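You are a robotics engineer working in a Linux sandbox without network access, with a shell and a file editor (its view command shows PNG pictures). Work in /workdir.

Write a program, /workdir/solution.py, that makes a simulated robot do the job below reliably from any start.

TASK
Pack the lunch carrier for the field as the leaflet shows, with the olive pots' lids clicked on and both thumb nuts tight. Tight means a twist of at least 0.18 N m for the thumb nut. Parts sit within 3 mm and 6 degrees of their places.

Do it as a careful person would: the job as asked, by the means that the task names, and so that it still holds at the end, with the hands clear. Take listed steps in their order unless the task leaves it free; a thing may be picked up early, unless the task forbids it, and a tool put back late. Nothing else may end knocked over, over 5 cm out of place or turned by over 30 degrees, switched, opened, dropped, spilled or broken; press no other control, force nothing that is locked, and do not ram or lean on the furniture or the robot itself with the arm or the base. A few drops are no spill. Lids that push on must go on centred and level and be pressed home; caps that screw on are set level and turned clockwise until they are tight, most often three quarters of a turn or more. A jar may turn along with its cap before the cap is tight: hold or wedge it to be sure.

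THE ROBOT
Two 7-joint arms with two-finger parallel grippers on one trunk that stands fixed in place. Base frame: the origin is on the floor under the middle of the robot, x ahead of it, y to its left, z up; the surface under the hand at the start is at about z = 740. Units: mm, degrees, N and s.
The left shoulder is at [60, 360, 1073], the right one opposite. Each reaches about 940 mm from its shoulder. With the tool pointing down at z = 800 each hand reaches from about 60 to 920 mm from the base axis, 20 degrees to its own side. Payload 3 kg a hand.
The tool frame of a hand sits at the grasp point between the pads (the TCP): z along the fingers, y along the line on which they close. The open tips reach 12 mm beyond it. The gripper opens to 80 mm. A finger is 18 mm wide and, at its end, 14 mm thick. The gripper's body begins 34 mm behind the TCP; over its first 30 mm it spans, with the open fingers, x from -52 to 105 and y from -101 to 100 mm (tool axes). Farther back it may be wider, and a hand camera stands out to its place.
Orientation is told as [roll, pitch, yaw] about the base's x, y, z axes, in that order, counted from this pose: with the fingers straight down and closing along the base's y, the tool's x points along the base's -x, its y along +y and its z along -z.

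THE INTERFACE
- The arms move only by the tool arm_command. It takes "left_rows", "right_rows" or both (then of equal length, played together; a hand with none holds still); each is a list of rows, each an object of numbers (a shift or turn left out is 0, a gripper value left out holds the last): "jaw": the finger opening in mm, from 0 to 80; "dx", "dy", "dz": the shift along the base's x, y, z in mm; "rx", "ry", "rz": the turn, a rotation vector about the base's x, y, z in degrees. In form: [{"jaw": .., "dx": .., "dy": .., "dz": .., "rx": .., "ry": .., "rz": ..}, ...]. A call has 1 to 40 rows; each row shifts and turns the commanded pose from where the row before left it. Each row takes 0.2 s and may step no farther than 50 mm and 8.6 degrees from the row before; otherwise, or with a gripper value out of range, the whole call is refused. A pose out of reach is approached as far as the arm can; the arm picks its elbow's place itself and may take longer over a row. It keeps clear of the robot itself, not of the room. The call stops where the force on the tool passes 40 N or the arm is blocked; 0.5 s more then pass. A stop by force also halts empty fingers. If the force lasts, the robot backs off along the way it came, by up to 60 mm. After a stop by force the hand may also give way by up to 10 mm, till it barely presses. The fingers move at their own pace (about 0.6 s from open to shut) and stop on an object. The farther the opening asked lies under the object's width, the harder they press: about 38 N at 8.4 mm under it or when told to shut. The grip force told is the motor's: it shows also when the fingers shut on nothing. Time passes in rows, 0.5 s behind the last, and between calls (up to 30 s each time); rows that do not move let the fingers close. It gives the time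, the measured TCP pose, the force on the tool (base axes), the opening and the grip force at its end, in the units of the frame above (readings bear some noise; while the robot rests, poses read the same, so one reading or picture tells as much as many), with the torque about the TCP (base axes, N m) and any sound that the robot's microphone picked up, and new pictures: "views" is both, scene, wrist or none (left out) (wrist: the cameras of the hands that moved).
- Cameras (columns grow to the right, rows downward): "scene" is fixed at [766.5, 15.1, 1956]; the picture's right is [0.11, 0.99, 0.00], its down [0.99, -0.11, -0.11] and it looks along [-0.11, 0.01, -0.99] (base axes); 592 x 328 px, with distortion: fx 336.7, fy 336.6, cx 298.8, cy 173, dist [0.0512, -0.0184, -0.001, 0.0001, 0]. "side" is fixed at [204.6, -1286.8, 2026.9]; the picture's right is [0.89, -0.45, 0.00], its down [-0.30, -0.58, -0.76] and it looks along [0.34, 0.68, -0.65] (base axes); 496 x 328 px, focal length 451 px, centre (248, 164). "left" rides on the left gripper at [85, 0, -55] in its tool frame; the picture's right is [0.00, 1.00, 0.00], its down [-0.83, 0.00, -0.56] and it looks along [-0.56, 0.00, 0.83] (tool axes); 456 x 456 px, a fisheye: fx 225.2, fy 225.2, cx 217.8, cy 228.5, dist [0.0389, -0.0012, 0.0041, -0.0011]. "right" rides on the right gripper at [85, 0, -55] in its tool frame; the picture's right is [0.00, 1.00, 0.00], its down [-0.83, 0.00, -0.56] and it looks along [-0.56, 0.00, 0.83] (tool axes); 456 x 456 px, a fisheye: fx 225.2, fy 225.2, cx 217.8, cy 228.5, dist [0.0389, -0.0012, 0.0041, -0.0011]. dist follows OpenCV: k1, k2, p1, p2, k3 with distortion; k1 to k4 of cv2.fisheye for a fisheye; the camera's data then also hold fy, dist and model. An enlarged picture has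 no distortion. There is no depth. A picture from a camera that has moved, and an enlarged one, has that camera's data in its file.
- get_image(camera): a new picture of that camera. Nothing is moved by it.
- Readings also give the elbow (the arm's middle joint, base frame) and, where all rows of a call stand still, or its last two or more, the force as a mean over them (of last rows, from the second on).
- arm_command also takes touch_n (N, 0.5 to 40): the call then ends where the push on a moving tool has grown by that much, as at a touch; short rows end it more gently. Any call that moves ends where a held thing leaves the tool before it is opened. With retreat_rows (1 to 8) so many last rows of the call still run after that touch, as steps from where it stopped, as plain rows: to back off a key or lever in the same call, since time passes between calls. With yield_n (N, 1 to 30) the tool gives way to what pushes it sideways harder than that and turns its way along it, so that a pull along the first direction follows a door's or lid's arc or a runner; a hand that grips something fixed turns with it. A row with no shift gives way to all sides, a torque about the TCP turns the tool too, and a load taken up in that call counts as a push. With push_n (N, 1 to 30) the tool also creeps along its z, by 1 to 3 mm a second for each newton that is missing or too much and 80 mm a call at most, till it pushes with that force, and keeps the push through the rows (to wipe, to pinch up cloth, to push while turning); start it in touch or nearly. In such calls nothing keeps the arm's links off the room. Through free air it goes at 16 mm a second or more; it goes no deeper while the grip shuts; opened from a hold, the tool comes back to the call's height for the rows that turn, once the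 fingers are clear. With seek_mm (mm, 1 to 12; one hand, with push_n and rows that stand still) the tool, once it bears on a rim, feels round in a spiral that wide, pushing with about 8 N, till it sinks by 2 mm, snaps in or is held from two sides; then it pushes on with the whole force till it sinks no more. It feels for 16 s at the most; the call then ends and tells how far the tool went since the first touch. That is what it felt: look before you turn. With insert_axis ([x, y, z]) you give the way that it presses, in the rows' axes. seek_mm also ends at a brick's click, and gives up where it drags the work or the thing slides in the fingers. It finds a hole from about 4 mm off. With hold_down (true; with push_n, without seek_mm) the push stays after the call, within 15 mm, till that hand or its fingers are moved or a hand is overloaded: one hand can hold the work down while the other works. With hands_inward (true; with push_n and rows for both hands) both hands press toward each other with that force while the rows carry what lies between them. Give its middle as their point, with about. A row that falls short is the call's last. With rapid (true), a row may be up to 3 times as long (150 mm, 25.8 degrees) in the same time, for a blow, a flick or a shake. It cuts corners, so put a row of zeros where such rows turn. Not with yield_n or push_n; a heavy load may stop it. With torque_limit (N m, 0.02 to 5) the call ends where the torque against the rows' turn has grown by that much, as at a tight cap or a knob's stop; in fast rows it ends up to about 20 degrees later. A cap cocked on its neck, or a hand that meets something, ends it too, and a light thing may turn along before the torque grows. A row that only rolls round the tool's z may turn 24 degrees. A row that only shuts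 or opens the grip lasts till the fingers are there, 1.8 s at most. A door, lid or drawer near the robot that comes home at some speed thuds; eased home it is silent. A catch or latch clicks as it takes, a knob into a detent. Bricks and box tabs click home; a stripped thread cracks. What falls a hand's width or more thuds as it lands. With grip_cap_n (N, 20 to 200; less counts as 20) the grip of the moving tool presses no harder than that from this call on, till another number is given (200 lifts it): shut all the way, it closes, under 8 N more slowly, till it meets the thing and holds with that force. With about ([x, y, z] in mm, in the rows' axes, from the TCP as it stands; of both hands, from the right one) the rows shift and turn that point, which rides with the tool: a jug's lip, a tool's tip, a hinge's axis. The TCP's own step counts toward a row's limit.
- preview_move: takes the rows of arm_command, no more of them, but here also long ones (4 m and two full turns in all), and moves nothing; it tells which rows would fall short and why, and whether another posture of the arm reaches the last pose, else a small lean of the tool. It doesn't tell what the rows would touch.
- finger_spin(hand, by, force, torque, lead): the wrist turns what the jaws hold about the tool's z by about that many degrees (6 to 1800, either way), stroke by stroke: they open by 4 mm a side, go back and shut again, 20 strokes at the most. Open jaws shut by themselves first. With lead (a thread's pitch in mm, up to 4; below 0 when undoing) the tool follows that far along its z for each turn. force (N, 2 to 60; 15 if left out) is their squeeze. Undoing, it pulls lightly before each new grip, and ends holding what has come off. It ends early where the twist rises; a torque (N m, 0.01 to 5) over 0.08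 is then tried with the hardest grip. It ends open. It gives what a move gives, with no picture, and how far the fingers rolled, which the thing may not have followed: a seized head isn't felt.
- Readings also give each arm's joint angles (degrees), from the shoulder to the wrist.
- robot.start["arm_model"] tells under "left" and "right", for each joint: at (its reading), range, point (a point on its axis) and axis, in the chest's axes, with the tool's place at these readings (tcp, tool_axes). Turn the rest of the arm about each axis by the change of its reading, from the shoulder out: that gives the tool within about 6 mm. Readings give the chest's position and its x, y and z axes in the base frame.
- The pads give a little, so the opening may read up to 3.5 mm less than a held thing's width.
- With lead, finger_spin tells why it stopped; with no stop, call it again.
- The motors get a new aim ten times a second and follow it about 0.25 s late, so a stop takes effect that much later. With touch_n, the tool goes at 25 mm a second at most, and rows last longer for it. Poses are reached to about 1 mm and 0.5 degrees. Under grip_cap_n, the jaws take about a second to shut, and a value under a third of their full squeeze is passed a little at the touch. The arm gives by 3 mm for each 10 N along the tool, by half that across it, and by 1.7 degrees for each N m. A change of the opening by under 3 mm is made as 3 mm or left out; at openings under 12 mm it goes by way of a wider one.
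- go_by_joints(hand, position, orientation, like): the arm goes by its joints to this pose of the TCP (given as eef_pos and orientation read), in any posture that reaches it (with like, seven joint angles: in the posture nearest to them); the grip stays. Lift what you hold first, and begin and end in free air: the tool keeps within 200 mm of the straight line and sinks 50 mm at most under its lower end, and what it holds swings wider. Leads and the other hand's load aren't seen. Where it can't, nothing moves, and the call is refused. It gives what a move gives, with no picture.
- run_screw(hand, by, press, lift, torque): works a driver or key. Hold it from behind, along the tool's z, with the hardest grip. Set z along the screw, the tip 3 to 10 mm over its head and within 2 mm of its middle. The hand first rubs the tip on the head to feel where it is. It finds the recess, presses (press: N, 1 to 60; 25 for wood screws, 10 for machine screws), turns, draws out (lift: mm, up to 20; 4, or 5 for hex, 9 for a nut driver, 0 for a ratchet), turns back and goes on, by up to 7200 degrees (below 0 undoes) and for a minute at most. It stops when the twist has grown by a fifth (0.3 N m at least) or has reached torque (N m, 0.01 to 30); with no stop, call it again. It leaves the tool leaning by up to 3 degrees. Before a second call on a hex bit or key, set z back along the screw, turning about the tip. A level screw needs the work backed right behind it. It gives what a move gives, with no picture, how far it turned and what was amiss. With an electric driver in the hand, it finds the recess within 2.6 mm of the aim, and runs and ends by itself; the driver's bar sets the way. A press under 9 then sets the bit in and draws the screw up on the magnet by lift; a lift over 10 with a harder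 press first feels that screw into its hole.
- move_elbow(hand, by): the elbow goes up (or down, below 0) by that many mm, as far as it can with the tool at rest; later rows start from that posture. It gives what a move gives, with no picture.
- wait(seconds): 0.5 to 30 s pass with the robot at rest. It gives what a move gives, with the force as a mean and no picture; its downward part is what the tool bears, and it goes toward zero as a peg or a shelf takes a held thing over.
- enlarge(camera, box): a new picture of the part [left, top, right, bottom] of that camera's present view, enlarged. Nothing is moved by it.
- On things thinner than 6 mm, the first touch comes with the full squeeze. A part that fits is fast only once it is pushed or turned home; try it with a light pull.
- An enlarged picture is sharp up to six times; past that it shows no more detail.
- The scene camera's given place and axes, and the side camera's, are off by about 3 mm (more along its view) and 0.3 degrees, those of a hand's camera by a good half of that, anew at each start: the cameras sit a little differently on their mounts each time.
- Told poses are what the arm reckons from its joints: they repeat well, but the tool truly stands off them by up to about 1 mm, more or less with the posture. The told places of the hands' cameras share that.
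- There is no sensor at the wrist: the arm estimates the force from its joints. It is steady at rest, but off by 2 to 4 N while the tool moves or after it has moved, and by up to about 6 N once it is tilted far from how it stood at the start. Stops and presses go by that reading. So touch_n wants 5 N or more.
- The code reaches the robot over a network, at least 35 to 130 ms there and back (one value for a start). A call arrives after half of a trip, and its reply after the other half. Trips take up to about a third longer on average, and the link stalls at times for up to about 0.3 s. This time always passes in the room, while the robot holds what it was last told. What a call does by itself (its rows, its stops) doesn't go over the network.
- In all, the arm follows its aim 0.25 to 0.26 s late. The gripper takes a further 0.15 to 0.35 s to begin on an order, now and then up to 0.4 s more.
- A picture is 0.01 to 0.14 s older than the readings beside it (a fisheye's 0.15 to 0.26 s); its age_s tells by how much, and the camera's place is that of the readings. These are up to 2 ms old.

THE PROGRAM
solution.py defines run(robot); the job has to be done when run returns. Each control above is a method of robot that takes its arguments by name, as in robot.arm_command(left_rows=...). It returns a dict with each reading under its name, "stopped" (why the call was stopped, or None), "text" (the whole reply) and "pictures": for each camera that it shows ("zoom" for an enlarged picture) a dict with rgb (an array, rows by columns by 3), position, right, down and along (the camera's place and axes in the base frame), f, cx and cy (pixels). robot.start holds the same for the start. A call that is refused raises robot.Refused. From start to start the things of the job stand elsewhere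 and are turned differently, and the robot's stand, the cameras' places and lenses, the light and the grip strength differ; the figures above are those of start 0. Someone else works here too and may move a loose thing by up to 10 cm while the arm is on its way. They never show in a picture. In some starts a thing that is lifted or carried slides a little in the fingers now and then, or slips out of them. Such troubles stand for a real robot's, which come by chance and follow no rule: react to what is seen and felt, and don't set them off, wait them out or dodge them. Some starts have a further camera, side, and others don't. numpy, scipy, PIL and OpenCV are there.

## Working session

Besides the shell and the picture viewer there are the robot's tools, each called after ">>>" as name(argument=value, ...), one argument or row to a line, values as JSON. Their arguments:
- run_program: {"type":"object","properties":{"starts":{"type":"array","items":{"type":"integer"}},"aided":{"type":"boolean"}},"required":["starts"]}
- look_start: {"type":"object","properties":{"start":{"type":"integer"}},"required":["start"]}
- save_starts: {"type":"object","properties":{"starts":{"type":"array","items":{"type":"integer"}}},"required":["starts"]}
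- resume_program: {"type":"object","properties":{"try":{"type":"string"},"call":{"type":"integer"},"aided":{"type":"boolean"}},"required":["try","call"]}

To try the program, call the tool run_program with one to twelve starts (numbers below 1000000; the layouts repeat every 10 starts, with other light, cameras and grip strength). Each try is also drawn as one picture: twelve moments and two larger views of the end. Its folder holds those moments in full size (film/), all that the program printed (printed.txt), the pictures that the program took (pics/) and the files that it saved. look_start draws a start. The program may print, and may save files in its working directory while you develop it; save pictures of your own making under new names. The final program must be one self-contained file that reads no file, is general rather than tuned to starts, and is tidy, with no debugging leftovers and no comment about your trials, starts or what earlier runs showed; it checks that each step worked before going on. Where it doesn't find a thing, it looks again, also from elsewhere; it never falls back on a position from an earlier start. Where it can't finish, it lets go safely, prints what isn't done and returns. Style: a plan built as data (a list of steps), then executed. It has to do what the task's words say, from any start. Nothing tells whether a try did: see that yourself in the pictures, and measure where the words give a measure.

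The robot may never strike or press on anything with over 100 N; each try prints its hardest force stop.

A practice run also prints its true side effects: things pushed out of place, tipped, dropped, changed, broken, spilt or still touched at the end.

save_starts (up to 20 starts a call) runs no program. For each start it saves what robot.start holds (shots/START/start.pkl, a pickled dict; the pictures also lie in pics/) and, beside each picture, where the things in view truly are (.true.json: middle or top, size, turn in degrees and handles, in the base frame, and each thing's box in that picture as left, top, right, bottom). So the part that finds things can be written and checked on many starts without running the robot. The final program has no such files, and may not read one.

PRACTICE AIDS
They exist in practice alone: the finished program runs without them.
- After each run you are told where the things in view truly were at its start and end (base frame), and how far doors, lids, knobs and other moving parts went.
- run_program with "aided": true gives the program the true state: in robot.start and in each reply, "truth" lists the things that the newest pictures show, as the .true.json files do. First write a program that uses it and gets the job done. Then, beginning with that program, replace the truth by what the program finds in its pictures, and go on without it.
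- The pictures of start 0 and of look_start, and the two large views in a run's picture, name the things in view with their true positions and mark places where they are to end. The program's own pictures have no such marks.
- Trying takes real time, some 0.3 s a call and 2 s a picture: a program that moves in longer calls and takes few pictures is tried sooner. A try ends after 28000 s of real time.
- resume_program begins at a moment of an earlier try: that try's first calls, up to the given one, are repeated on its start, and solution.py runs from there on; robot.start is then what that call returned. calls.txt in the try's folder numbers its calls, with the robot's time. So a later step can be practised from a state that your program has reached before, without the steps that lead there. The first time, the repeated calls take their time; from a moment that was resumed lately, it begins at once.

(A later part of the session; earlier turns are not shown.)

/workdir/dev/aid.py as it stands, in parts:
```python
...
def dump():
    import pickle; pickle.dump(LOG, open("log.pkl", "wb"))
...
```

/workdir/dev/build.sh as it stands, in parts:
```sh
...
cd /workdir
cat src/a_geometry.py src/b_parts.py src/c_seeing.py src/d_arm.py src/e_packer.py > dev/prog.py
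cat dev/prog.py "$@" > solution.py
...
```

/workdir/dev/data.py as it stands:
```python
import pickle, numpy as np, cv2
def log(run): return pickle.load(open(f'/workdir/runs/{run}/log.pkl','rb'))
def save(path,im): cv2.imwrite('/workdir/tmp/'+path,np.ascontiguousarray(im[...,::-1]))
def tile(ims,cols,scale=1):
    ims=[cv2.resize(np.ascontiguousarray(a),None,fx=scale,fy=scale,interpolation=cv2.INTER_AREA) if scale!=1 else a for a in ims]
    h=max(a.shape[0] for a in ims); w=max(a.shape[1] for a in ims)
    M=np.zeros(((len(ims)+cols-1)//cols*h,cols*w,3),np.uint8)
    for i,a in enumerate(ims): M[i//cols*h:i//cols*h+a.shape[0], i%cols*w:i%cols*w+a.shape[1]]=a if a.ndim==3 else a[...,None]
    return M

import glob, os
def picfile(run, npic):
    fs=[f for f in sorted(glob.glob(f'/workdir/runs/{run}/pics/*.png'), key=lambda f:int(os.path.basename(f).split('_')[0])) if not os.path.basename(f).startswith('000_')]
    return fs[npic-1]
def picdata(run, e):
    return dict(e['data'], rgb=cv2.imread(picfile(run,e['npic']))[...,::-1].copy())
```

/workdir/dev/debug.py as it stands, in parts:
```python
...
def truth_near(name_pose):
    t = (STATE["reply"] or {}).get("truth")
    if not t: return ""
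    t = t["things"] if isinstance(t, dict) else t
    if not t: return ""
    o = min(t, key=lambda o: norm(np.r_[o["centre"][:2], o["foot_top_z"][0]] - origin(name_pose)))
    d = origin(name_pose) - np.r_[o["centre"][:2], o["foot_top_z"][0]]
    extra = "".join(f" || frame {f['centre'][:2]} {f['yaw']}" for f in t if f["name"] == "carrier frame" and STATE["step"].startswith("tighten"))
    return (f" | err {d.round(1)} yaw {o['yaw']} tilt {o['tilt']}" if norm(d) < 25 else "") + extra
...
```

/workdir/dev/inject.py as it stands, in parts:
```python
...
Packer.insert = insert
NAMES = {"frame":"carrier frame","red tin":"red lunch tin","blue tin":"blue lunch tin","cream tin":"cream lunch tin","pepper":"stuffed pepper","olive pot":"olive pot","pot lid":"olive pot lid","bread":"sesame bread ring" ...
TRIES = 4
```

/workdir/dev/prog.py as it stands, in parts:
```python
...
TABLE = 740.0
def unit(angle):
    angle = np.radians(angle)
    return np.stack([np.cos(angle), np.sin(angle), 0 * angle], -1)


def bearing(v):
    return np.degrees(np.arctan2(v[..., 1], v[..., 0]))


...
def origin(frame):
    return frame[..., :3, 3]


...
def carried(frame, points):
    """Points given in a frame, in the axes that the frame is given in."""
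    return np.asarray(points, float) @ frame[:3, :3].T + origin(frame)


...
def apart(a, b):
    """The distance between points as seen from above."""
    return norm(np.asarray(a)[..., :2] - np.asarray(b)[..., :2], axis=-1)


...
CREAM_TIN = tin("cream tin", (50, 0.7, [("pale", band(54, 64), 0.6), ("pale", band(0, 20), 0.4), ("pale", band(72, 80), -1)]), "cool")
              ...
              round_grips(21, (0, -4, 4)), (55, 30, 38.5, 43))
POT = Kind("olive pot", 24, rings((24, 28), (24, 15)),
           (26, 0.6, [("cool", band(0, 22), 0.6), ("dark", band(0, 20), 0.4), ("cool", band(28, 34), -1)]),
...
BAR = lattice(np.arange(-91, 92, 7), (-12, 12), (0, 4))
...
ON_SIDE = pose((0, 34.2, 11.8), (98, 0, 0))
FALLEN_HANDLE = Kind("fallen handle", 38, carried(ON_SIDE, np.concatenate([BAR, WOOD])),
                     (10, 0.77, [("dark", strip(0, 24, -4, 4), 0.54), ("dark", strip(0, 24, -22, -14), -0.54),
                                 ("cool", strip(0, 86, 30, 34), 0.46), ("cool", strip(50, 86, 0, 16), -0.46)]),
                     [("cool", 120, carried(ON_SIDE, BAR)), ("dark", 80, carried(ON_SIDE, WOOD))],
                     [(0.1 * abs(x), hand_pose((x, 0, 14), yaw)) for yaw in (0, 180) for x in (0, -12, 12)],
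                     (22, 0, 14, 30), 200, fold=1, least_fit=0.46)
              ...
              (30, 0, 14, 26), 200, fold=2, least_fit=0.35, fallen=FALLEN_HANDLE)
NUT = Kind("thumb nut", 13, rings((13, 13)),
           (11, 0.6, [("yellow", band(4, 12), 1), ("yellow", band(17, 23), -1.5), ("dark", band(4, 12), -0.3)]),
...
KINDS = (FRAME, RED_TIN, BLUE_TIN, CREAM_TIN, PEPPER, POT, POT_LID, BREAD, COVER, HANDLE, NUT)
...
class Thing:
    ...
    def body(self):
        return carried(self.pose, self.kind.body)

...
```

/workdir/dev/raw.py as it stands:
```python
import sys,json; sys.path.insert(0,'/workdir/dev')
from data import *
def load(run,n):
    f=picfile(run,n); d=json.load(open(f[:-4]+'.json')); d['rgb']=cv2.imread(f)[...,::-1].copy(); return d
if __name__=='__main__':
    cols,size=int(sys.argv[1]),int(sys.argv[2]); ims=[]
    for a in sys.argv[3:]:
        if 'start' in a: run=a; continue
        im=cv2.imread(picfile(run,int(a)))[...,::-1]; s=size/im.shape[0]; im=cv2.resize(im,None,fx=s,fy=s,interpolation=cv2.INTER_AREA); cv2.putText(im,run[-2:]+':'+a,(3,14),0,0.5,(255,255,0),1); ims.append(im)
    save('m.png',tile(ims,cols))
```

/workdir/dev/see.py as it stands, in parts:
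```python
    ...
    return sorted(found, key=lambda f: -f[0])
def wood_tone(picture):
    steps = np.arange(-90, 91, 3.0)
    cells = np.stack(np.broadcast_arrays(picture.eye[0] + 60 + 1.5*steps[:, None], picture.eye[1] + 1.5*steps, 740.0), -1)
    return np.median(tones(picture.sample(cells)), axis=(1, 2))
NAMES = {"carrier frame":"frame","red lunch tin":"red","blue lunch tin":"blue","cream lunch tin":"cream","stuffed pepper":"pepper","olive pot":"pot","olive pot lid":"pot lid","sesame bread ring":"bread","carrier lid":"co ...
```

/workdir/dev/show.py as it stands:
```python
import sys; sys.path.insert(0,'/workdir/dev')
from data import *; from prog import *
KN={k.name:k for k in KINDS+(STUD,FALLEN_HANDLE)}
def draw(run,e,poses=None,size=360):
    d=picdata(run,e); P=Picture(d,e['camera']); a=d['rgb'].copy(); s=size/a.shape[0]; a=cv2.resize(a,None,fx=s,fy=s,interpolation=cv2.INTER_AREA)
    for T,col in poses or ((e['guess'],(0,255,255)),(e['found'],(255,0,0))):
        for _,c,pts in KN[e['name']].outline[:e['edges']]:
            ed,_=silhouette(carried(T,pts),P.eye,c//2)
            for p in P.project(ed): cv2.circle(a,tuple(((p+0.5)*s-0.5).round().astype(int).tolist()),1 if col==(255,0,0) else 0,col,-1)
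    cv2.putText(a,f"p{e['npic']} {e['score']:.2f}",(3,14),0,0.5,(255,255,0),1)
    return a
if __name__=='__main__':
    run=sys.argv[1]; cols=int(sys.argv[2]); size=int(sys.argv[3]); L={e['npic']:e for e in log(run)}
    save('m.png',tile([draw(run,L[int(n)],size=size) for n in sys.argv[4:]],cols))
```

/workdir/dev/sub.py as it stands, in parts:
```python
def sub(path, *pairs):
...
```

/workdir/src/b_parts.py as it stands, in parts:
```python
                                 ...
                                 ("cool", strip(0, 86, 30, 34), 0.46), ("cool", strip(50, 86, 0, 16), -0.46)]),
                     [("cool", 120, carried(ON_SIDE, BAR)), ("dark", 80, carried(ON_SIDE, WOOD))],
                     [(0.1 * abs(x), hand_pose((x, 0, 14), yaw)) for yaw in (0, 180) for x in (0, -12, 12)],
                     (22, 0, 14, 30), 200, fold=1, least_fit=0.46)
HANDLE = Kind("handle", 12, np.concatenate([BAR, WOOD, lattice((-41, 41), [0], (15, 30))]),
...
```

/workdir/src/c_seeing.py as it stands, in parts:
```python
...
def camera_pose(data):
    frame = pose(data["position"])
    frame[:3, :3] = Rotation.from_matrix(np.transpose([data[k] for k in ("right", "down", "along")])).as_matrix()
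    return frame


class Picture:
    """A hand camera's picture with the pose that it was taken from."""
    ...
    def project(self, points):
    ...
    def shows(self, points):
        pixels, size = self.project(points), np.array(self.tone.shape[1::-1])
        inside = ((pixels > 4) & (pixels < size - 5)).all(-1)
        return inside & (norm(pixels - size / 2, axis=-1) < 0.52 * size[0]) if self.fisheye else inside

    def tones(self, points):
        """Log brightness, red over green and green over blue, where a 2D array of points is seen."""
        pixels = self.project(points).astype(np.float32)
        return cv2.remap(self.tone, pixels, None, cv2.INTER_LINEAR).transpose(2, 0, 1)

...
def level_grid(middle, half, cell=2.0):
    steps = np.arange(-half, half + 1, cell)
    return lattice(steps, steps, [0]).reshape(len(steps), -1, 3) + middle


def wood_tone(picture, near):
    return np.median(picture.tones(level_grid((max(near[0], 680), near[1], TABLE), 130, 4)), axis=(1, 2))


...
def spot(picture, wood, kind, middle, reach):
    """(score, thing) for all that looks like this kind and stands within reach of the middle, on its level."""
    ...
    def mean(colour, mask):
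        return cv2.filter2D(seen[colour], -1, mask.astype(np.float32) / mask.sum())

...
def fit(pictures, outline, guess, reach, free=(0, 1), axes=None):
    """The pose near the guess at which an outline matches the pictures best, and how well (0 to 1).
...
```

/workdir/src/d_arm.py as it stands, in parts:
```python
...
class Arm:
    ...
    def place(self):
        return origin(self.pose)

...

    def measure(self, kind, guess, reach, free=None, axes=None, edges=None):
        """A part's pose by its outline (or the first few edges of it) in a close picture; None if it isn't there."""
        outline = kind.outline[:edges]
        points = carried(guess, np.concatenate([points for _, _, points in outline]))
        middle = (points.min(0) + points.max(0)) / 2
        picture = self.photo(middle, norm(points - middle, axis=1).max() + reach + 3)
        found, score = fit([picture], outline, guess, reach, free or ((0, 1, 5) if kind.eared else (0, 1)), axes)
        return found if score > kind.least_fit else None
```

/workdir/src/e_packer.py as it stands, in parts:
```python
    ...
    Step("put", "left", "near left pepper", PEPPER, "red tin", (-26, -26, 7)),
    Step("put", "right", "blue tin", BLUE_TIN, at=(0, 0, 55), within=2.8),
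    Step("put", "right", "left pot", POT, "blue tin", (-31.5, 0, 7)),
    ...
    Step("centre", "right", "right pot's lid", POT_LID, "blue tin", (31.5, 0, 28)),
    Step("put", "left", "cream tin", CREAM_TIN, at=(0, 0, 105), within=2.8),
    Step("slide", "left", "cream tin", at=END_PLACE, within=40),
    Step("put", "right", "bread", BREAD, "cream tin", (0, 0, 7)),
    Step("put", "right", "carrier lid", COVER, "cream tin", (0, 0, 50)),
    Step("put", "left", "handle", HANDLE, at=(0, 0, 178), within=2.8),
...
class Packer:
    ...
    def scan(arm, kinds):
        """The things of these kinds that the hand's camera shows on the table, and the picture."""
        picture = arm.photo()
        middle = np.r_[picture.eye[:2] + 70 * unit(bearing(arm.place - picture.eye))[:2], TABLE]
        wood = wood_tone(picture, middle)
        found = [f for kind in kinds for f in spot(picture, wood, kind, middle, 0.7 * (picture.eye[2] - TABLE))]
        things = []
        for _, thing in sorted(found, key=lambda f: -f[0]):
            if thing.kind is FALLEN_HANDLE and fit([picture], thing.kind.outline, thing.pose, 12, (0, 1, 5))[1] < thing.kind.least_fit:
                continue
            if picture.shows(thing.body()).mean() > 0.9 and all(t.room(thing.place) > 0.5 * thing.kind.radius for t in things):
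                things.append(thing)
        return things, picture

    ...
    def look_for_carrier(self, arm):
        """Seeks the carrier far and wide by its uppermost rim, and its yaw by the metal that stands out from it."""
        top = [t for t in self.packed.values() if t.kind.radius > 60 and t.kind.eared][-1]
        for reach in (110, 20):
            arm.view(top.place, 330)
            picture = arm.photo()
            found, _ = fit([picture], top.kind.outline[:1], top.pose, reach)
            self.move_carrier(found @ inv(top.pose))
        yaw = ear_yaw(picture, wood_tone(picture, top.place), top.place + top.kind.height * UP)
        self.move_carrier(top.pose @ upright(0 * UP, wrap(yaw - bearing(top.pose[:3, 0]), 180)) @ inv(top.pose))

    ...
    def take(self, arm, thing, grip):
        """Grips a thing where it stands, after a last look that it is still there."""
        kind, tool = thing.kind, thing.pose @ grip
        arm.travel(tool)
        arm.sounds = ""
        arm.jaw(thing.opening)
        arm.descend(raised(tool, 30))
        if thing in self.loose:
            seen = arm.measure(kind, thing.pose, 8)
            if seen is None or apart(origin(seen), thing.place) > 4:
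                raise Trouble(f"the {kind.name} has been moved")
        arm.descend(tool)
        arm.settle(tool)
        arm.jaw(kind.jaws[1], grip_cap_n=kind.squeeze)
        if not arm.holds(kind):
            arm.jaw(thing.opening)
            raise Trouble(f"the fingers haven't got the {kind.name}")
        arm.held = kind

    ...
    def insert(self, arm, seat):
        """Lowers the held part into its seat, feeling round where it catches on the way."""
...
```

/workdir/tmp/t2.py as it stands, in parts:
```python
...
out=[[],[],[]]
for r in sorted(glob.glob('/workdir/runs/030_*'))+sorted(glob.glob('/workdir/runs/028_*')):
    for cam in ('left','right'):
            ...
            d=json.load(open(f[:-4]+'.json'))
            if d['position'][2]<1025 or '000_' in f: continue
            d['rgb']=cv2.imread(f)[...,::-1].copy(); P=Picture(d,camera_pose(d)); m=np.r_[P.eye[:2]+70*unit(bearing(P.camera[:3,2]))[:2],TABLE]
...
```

```bash
cd /workdir/dev && python3 - <<'E'
from sub import sub
sub('c_seeing.py',('''def wood_tone(picture, near):
    return np.median(picture.tones(level_grid((max(near[0], 680), near[1], TABLE), 130, 4)), axis=(1, 2))
''','''def wood_tone(picture):
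    """The commonest tone of the table, in the part of the picture that the gripper doesn't fill."""
    points = level_grid((760, picture.eye[1], TABLE), 200, 8)
    clear = picture.shows(points) & (picture.project(points)[..., 1] < 0.65 * len(picture.tone))
    return np.median(picture.tones(points)[:, clear], axis=1)
'''))
sub('e_packer.py',('wood_tone(picture, middle)','wood_tone(picture)'),('wood_tone(picture, top.place)','wood_tone(picture)'))
E
./build.sh dev/debug.py; cd ..; cat > tmp/t1.py <<'E'
import sys; sys.path.insert(0,'/workdir/dev')
from raw import *; from prog import *
import dataclasses
np.set_printoptions(precision=2,suppress=True)
ims=[]
for run,n,c in (('030_start41',152,(622,64)),('030_start41',155,(622,64)),('030_start45',246,(693,138))):
    d=load(run,n); P=Picture(d,camera_pose(d)); middle=np.r_[P.eye[:2]+70*unit(bearing(P.camera[:3,2]))[:2],TABLE]
    w=wood_tone(P); k=dataclasses.replace(CREAM_TIN,marks=(50,0.45,CREAM_TIN.marks[2]))
    print(run,n,w,[(round(float(s),2),t.place[:2]) for s,t in spot(P,w,k,middle,0.7*(P.eye[2]-TABLE))])
    for r in (5,15,30,45,52,56,60,63,66):
        t=P.tones((np.r_[c,790]+r*unit(np.arange(0,360,5.)))[None])[:,0]-w[:,None]; print(r,np.percentile(t[0],[15,85]),np.percentile(-t[1]-t[2],[15,85]),np.percentile(-t[2],[15,85]),end=' | ')
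    print()
E
python3 tmp/t1.py
```

```text
1397 solution.py
030_start41 152 [4.68 0.29 0.42] [(0.73, array([626.45,  59.6 ])), (0.53, array([644.45,  81.6 ]))]
5 [0.62 0.64] [0.41 0.42] [0.23 0.24] | 15 [0.59 0.63] [0.39 0.43] [0.22 0.25] | 30 [0.41 0.57] [0.38 0.46] [0.21 0.27] | 45 [-0.55  0.42] [0.27 0.43] [0.14 0.25] | 52 [-0.14  0.32] [0.24 0.39] [0.11 0.21] | 56 [0.03 0.3 ] [0.22 0.36] [0.1  0.19] | 60 [0.19 0.46] [0.25 0.38] [0.11 0.22] | 63 [0.06 0.45] [0.18 0.37] [0.12 0.21] | 66 [-0.26  0.44] [0.03 0.38] [0.04 0.22] | 
030_start41 155 [4.53 0.29 0.39] [(0.49, array([376.21, 130.54])), (0.77, array([628.21,  68.54]))]
5 [0.51 0.54] [0.34 0.34] [0.17 0.18] | 15 [0.45 0.54] [0.32 0.35] [0.16 0.19] | 30 [0.29 0.44] [0.3  0.38] [0.14 0.2 ] | 45 [-0.09  0.14] [0.28 0.35] [0.14 0.19] | 52 [-0.24  0.25] [0.23 0.28] [0.09 0.14] | 56 [-0.04  0.38] [0.2  0.27] [0.07 0.12] | 60 [0.11 0.51] [0.22 0.34] [0.09 0.18] | 63 [0.12 0.46] [0.18 0.34] [0.1  0.19] | 66 [-0.23  0.38] [0.09 0.35] [0.05 0.18] | 
030_start45 246 [4.62 0.23 0.37] [(0.56, array([685.94, 141.34])), (0.52, array([717.94, 147.34]))]
5 [0.41 0.43] [0.28 0.3 ] [0.15 0.16] | 15 [0.36 0.42] [0.28 0.3 ] [0.14 0.16] | 30 [0.21 0.3 ] [0.25 0.32] [0.12 0.17] | 45 [-0.27  0.05] [0.24 0.31] [0.12 0.17] | 52 [-0.72  0.04] [0.15 0.24] [0.05 0.12] | 56 [-0.25  0.25] [0.12 0.22] [0.03 0.1 ] | 60 [-0.11  0.32] [0.13 0.24] [0.03 0.11] | 63 [-0.    0.36] [0.14 0.3 ] [0.04 0.16] | 66 [-0.36  0.38] [0.05 0.29] [0.02 0.16] | 
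```

```bash
cd /workdir && nproc && python3 -c "
import json,glob
print(json.load(open(glob.glob('shots/3/pics/*scene*.true.json')[0])).__repr__()[:500])"; cat > tmp/t3.py <<'E'
import sys; sys.path.insert(0,'/workdir/dev')
from raw import *; from prog import *
import dataclasses, multiprocessing
cv2.setNumThreads(1)
NAMES = {"frame":"carrier frame","red tin":"red lunch tin","blue tin":"blue lunch tin","cream tin":"cream lunch tin","pepper":"stuffed pepper","olive pot":"olive pot","pot lid":"olive pot lid","bread":"sesame bread ring","carrier lid":"carrier lid","handle":"carrier handle","thumb nut":"thumb nut"}
def work(r):
    run=os.path.basename(r); L=log(run); out=[]
    T={(o['name'],round(o['centre'][0]),round(o['centre'][1])) for e in L for o in (e['truth'] or []) if o['foot_top_z'][0]<744}
    frames=[t[1:] for t in T if t[0]=='carrier frame']
    seen=set()
    for f in sorted(glob.glob(f'{r}/pics/*_left.png')+glob.glob(f'{r}/pics/*_right.png')):
        d=json.load(open(f[:-4]+'.json'))
        if '000_' in f or min(abs(d['position'][2]-z) for z in (1030,1135,1060))>2: continue
        key=tuple(np.round(np.array(d['position'])/10).tolist())
        if key in seen: continue
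        seen.add(key)
        d['rgb']=cv2.imread(f)[...,::-1].copy(); P=Picture(d,camera_pose(d)); m=np.r_[P.eye[:2]+70*unit(bearing(P.camera[:3,2]))[:2],TABLE]; w=wood_tone(P)
        for K in KINDS:
            k=dataclasses.replace(K,marks=(K.marks[0],K.marks[1]*0.6,K.marks[2]))
            for s,t in spot(P,w,k,m,0.7*(P.eye[2]-TABLE)):
                if P.shows(t.body()).mean()<=0.9: continue
                g,fs=fit([P],K.outline,t.pose,12,(0,1,5) if K.eared else (0,1))
                dist=min([apart(t.place,x[1:]) for x in T if x[0]==NAMES[K.name]],default=999)
                out.append(dict(f=f,kind=K.name,s=float(s),fs=float(fs),pose=t.pose,fitted=g,dist=dist,eye=P.eye,dframe=min(apart(t.place,x) for x in frames)))
    return out
if __name__=='__main__':
    with multiprocessing.Pool() as p: R=p.map(work,sorted(glob.glob('/workdir/runs/030_*'))+sorted(glob.glob('/workdir/runs/028_*')),1)
    pickle.dump(sum(R,[]),open('/workdir/tmp/spots.pkl','wb')); print(sum(map(len,R)))
E
time OMP_NUM_THREADS=1 OPENBLAS_NUM_THREADS=1 python3 tmp/t3.py
```

```text
2
{'time_s': 0.0, 'things': [{'name': 'carrier frame', 'centre': [810.0, 20.0, 835.0], 'size': [182.0, 128.0, 190.0], 'yaw': -90.0, 'tilt': 0, 'foot_top_z': [740.0, 930.0], 'box': [279, 107, 334, 165]}, {'name': 'red lunch tin', 'centre': [816.0, 222.0, 767.0], 'size': [181.0, 133.0, 54.0], 'yaw': -88.0, 'tilt': 0, 'foot_top_z': [740.0, 794.0], 'box': [220, 149, 274, 196]}, {'name': 'stuffed pepper', 'centre': [666.0, 391.0, 759.0], 'size': [41.0, 41.0, 38.0], 'yaw': -69.0, 'tilt': 0, 'foot_top_z'
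Still running in the background as job /tmp/bash_jobs.1000/445b7358b924 (pid 3903).
```

```bash
cd /workdir && python3 dev/show.py 030_start28 2 520 247 248; cat /tmp/bash_jobs.1000/445b7358b924/std*  | tail -4 | cut -c1-200
```

```text
2
{'time_s': 0.0, 'things': [{'name': 'carrier frame', 'centre': [810.0, 20.0, 835.0], 'size': [182.0, 128.0, 190.0], 'yaw': -90.0, 'tilt': 0, 'foot_top_z': [740.0, 930.0], 'box': [279, 107, 334, 165]},
```

View /workdir/tmp/m.png

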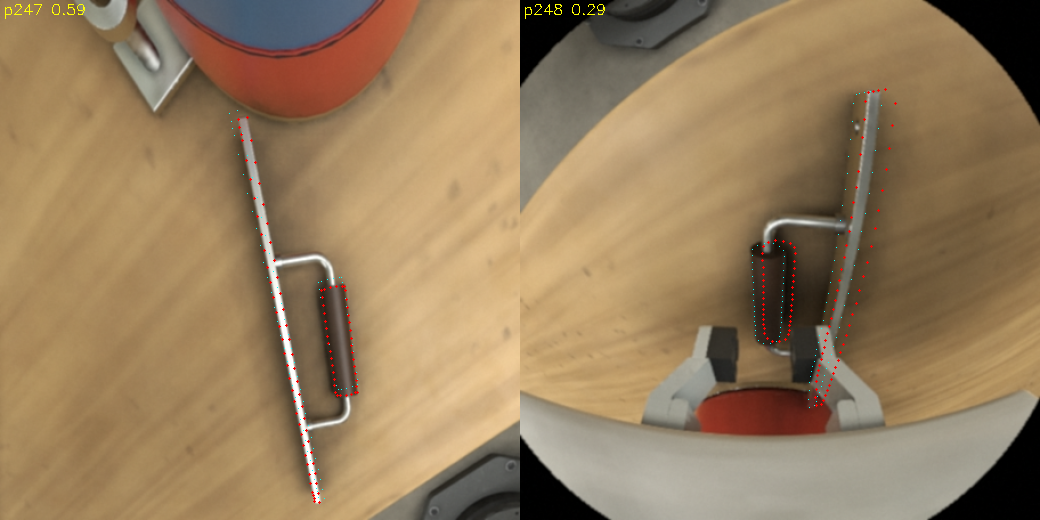

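```bash
cd /workdir && cat > tmp/t4.py <<'E'
import sys; sys.path.insert(0,'/workdir/dev')
from raw import *; from prog import *
import collections
np.set_printoptions(precision=1,suppress=True)
O=[("cool", 120, carried(ON_SIDE, BAR[BAR[:,1]>0])), FALLEN_HANDLE.outline[1]]
S=collections.defaultdict(list)
for r in sorted(glob.glob('/workdir/runs/02[4-9]_*')+glob.glob('/workdir/runs/030_*')):
    run=os.path.basename(r)
    if not os.path.exists(r+'/log.pkl'): continue
    out=[]
    for e in log(run):
        if e['reach']==8 and e['axes'] is None: S[e['name']].append((round(float(e['score']),2),round(float(apart(origin(e['guess']),origin(e['found']))),1)))
        if e['name']!='fallen handle' or not os.path.exists(r+'/pics'): continue
        P=Picture(picdata(run,e),e['camera']); f,s=fit([P],O,e['guess'],e['reach'],e['free'])
        out.append(f"{e['reach']}:{e['score']:.2f}>{s:.2f}"+(f"({apart(origin(f),origin(e['guess'])):.1f})" if e['reach']==8 else ''))
    if out: print(run,' '.join(out[:24]))
for k,v in S.items(): print(k,len(v),sorted(v)[:7],'maxd',sorted(v,key=lambda x:-x[1])[:3])
E
python3 tmp/t4.py; cat /tmp/bash_jobs.1000/445b7358b924/std*  | tail -4 | cut -c1-100
```

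```text
2
{'time_s': 0.0, 'things': [{'name': 'carrier frame', 'centre': [810.0, 20.0, 835.0], 'size': [182.0,Traceback (most recent call last):
  File "/workdir/tmp/t4.py", line 12, in <module>
    if e['reach']==8 and e['axes'] is None: S[e['name']].append((round(float(e['score']),2),round(float(apart(origin(e['guess']),origin(e['found']))),1)))
       ~^^^^^^^^^
KeyError: 'reach'
```

```bash
cd /workdir && sed -i "s/    for e in log(run):/    for e in log(run):\n        if 'reach' not in e: continue/" tmp/t4.py && python3 tmp/t4.py 2>&1 | cut -c1-330; cat /tmp/bash_jobs.1000/445b7358b924/std*  | tail -4 | cut -c1-100
```

```text
028_start38 12:0.26>0.23 12:0.45>0.46 12:0.20>0.23 12:0.25>0.22
030_start28 12:0.22>0.24 12:0.27>0.25 12:0.17>0.21 12:0.24>0.24 12:0.27>0.30 12:0.30>0.30 12:0.19>0.18 12:0.22>0.24 12:0.22>0.23 12:0.22>0.21 12:0.22>0.21 12:0.52>0.68 12:0.24>0.24 12:0.28>0.37 12:0.25>0.29 12:0.66>0.65 12:0.22>0.23 12:0.69>0.68 12:0.27>0.30 12:0.25>0.24 12:0.59>0.58 8:0.29>0.50(0.8) 12:0.65>0.63 12:0.23>0.18
030_start48 12:0.51>0.72 12:0.24>0.24 12:0.20>0.24 12:0.75>0.74 12:0.21>0.21 12:0.23>0.20 12:0.76>0.76 12:0.26>0.28 12:0.74>0.74 8:0.50>0.64(1.0)
red tin 43 [(0.07, 4.6), (0.07, 7.8), (0.08, 2.1), (0.11, 7.0), (0.39, 0.7), (0.4, 0.4), (0.41, 0.3)] maxd [(0.07, 7.8), (0.11, 7.0), (0.07, 4.6)]
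pepper 131 [(0.07, 8.4), (0.09, 13.6), (0.12, 9.2), (0.41, 2.6), (0.44, 2.2), (0.45, 1.3), (0.47, 0.9)] maxd [(0.09, 13.6), (0.12, 9.2), (0.07, 8.4)]
blue tin 38 [(0.09, 7.3), (0.1, 8.3), (0.12, 7.5), (0.23, 4.9), (0.24, 4.6), (0.24, 5.1), (0.38, 0.1)] maxd [(0.1, 8.3), (0.12, 7.5), (0.09, 7.3)]
olive pot 60 [(0.08, 8.4), (0.3, 0.6), (0.75, 0.6), (0.76, 0.3), (0.76, 0.7), (0.76, 0.8), (0.77, 0.3)] maxd [(0.08, 8.4), (0.79, 1.7), (0.78, 1.1)]
pot lid 59 [(0.03, 1.9), (0.05, 9.6), (0.63, 0.2), (0.67, 0.1), (0.67, 0.2), (0.67, 0.3), (0.67, 0.4)] maxd [(0.05, 9.6), (0.03, 1.9), (0.7, 1.1)]
cream tin 25 [(0.42, 0.1), (0.42, 0.2), (0.45, 0.2), (0.46, 0.2), (0.46, 0.3), (0.46, 0.5), (0.47, 0.3)] maxd [(0.47, 1.7), (0.48, 1.5), (0.48, 1.4)]
bread 40 [(0.23, 1.2), (0.23, 1.6), (0.24, 0.8), (0.24, 0.8), (0.24, 0.9), (0.25, 0.5), (0.25, 1.0)] maxd [(0.25, 5.0), (0.26, 4.0), (0.27, 3.5)]
carrier lid 23 [(0.64, 0.5), (0.65, 0.4), (0.65, 0.8), (0.65, 0.8), (0.68, 0.4), (0.69, 0.2), (0.69, 0.5)] maxd [(0.65, 0.8), (0.65, 0.8), (0.72, 0.7)]
handle 33 [(0.57, 0.2), (0.57, 0.7), (0.57, 1.2), (0.58, 0.8), (0.58, 1.0), (0.59, 0.6), (0.59, 0.6)] maxd [(0.7, 1.5), (0.57, 1.2), (0.61, 1.0)]
thumb nut 139 [(0.13, 5.0), (0.14, 4.8), (0.16, 8.0), (0.17, 9.2), (0.19, 5.9), (0.19, 7.1), (0.19, 8.8)] maxd [(0.41, 11.4), (0.41, 10.7), (0.52, 10.1)]
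fallen handle 3 [(0.29, 4.9), (0.3, 4.0), (0.5, 0.8)] maxd [(0.29, 4.9), (0.3, 4.0), (0.5, 0.8)]
2
{'time_s': 0.0, 'things': [{'name': 'carrier frame', 'centre': [810.0, 20.0, 835.0], 'size': [182.0,
```

```bash
cd /workdir/dev && python3 - <<'E'
from sub import sub
sub('b_parts.py',('[("cool", 120, carried(ON_SIDE, BAR)), ("dark"','[("cool", 120, carried(ON_SIDE, BAR[BAR[:, 1] > 0])), ("dark"'),('fold=1, least_fit=0.46','fold=1, least_fit=0.5'))
sub('d_arm.py',('axes=None, edges=None):','axes=None, edges=None, rigour=1.0):'),('score > kind.least_fit else None','score > rigour * kind.least_fit else None'))
sub('e_packer.py',('''arm.measure(kind, thing.pose, 8)
            if seen is None or apart(origin(seen), thing.place) > 4:''','''arm.measure(kind, thing.pose, 8, rigour=0.65)
            if seen is None or apart(origin(seen), thing.place) > 5.5:'''))
E
cd ..; for s in 42 40 43 33; do echo "--- $s"; tac runs/030_start$s/dbg.txt | awk '{print} /INJECT/{exit}' | tac | cut -c1-160 | grep -v "stud" | head -13; done
```

```text
--- 42
  INJECT pepper short 29
    heard: thud
  LANDED [([679.0, 106.0, 761.0], 172), ([786.0, 29.0, 771.0], 0), ([788.0, -22.0, 771.0], 0), ([736.0, -24.0, 771.0], 0)]
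put near left pepper: INJ pepper
  #367 new [('pot lid', 690, 114)] gone []
  #370 new [] gone [('pot lid', 690, 114)]
  #375 new [('handle', 691, -81)] gone []
  #386 p114 pair pepper 0.19 at [728.6  24.  732.8] yaw -88.3 d [ 17.31   7.75 -19.2 ]
  #386 p114 pair pepper 0.73 at [785.9  28.7 753.2] yaw -88.3 d [14.3   5.15  1.17] | err [-0.1 -0.3  1.2] yaw -98.0 tilt 0
  #386 p114 pair pepper 0.74 at [785.9  28.7 753.1] yaw -88.3 d [14.29  5.12 23.12] | err [-0.1 -0.3  1.1] yaw -98.0 tilt 0
  #386 p114 pair pepper 0.74 at [785.9  28.7 753.1] yaw -88.3 d [-5.71  5.12 23.11] | err [-0.1 -0.3  1.1] yaw -98.0 tilt 0
  #386 p114 pair pepper 0.75 at [788.1 -21.8 753.3] yaw -88.3 d [4.91 5.84 1.27] | err [0.1 0.2 1.3] yaw -51.0 tilt 0
  #386 p114 pair pepper 0.75 at [788.1 -21.8 753.3] yaw -88.3 d [ 4.9   5.83 23.25] | err [0.1 0.2 1.3] yaw -51.0 tilt 0
--- 40
  INJECT pepper over 101
    heard: thud
  LANDED [([790.0, -21.0, 775.0], 50)]
put far right pepper: INJ pepper
  #172 new [('handle', 688, -83)] gone [('bread', 635, -59)]
  #183 p57 pair pepper 0.17 at [735.6  31.5 771.9] yaw -88.3 d [ 8.79 14.82 19.87]
  #183 p57 pair pepper 0.20 at [728.2  22.2 731.4] yaw -88.3 d [ 17.88 -12.88   1.42]
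  #183 p57 pair pepper 0.21 at [728.   22.  731.1] yaw -88.3 d [-1.99  6.88  1.12]
  #183 p57 pair pepper 0.26 at [789.9 -12.1 738.9] yaw -88.3 d [ 14.01   7.8  -13.06] | err [-0.1  8.9 -3.1] yaw -10.0 tilt 50
  #183 p57 pair pepper 0.28 at [789.7 -12.4 736.9] yaw -88.3 d [14.26  7.6   6.87] | err [-0.3  8.6 -5.1] yaw -10.0 tilt 50
  #183 p57 pair pepper 0.28 at [789.7 -12.4 736.4] yaw -88.3 d [ 14.23 -12.46 -15.57] | err [-0.3  8.6 -5.6] yaw -10.0 tilt 50
  #183 p57 pair pepper 0.41 at [789.4 -16.5 754.7] yaw -88.3 d [-1.63  7.19  2.75] | err [-0.6  4.5 12.7] yaw -10.0 tilt 50
  #187 p59 pair pepper 0.38 at [788.8 -21.8 752.6] yaw -87.9 d [ -2.23   0.11  -3.19  -1.92 -14.98] | err [-1.2 -0.8 10.6] yaw -10.0 tilt 50
--- 43
  INJECT olive pot short 34
    heard: thud
  LANDED [([761.0, 32.0, 816.0], 0)]
put right pot: INJ olive pot
  #518 new [('olive pot', 583, -204)] gone [('handle', 728, -127)]
  #520 p136 fit blue tin 0.84 at [762.4   1.4 795. ] yaw -89.0 d [ 0.24 -0.71] | err [-0.6  0.4  0. ] yaw -89.0 tilt 0
  #522 new [] gone [('olive pot', 583, -204)]
  #532 new [('olive pot', 585, -205)] gone []
  #534 new [] gone [('olive pot', 585, -205)]
  #544 new [('olive pot', 584, -205)] gone []
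  #546 new [] gone [('olive pot', 584, -205)]
  #556 new [('olive pot', 583, -206)] gone []
  #558 new [] gone [('olive pot', 583, -206)]
--- 33
  INJECT pot lid short 68
    heard: thud
  LANDED [([721.0, 1.0, 824.0], 133)]
put left pot's lid: INJ pot lid
  #485 new [] gone [('handle', 729, -128)]
  #509 p141 pair pot lid 0.12 at [714.7  29.6 835.1] yaw -87.8 d [10.08 -6.65 11.15]
  #509 p141 pair pot lid 0.17 at [719.8  21.4 792.5] yaw -87.8 d [18.48 -1.89 -9.52] | err [-1.2 20.4 -3.5] yaw -163.0 tilt 133
  #509 p141 pair pot lid 0.17 at [744.4  25.4 808.5] yaw -87.8 d [15.36  2.88  6.49] | err [-16.6  -6.6   6.5] yaw -89.0 tilt 0
  #509 p141 pair pot lid 0.33 at [761.4  28.9 819.8] yaw -87.8 d [12.51 -0.02 -4.15] | err [ 0.4 -3.1 17.8] yaw -89.0 tilt 0
  #509 p141 pair pot lid 0.35 at [760.5  43.1 789.6] yaw -87.8 d [ -1.7   -0.37 -12.36] | err [ -0.5  11.1 -12.4] yaw -89.0 tilt 0
  #509 p141 pair pot lid 0.42 at [717.8   1.9 815.3] yaw -87.8 d [17.83 -4.55 -8.7 ] | err [-3.2  0.9 19.3] yaw -163.0 tilt 133
  #509 p141 pair pot lid 0.44 at [717.9   1.8 817.6] yaw -87.8 d [-2.05 -4.47 -6.39] | err [-3.1  0.8 21.6] yaw -163.0 tilt 133
  #509 p141 pair pot lid 0.45 at [717.9   1.8 817.8] yaw -87.8 d [-2.02 -4.46 15.8 ] | err [-3.1  0.8 21.8] yaw -163.0 tilt 133
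```

```bash
ps aux --sort=-%cpu | head -5 | cut -c1-150; cat /tmp/bash_jobs.1000/445b7358b924/stderr | tail -3
```

```text
USER       PID %CPU %MEM    VSZ   RSS TTY      STAT START   TIME COMMAND
root      2249  0.4  0.0      0     0 ?        I    Jan03   0:27 [kdamond.0]
root         1  0.4  0.3  65784 13784 ?        S<Ll Jan03   1:11 /process_api --firecracker-init --addr 0.0.0.0:2024 --max-ws-buffer-size 32768 --bloc
```

```bash
cd /workdir && cat src/a_geometry.py src/b_parts.py src/c_seeing.py src/d_arm.py src/e_packer.py dev/debug.py > solution.py && python3 -m py_compile solution.py
```

```text
(no output)
```

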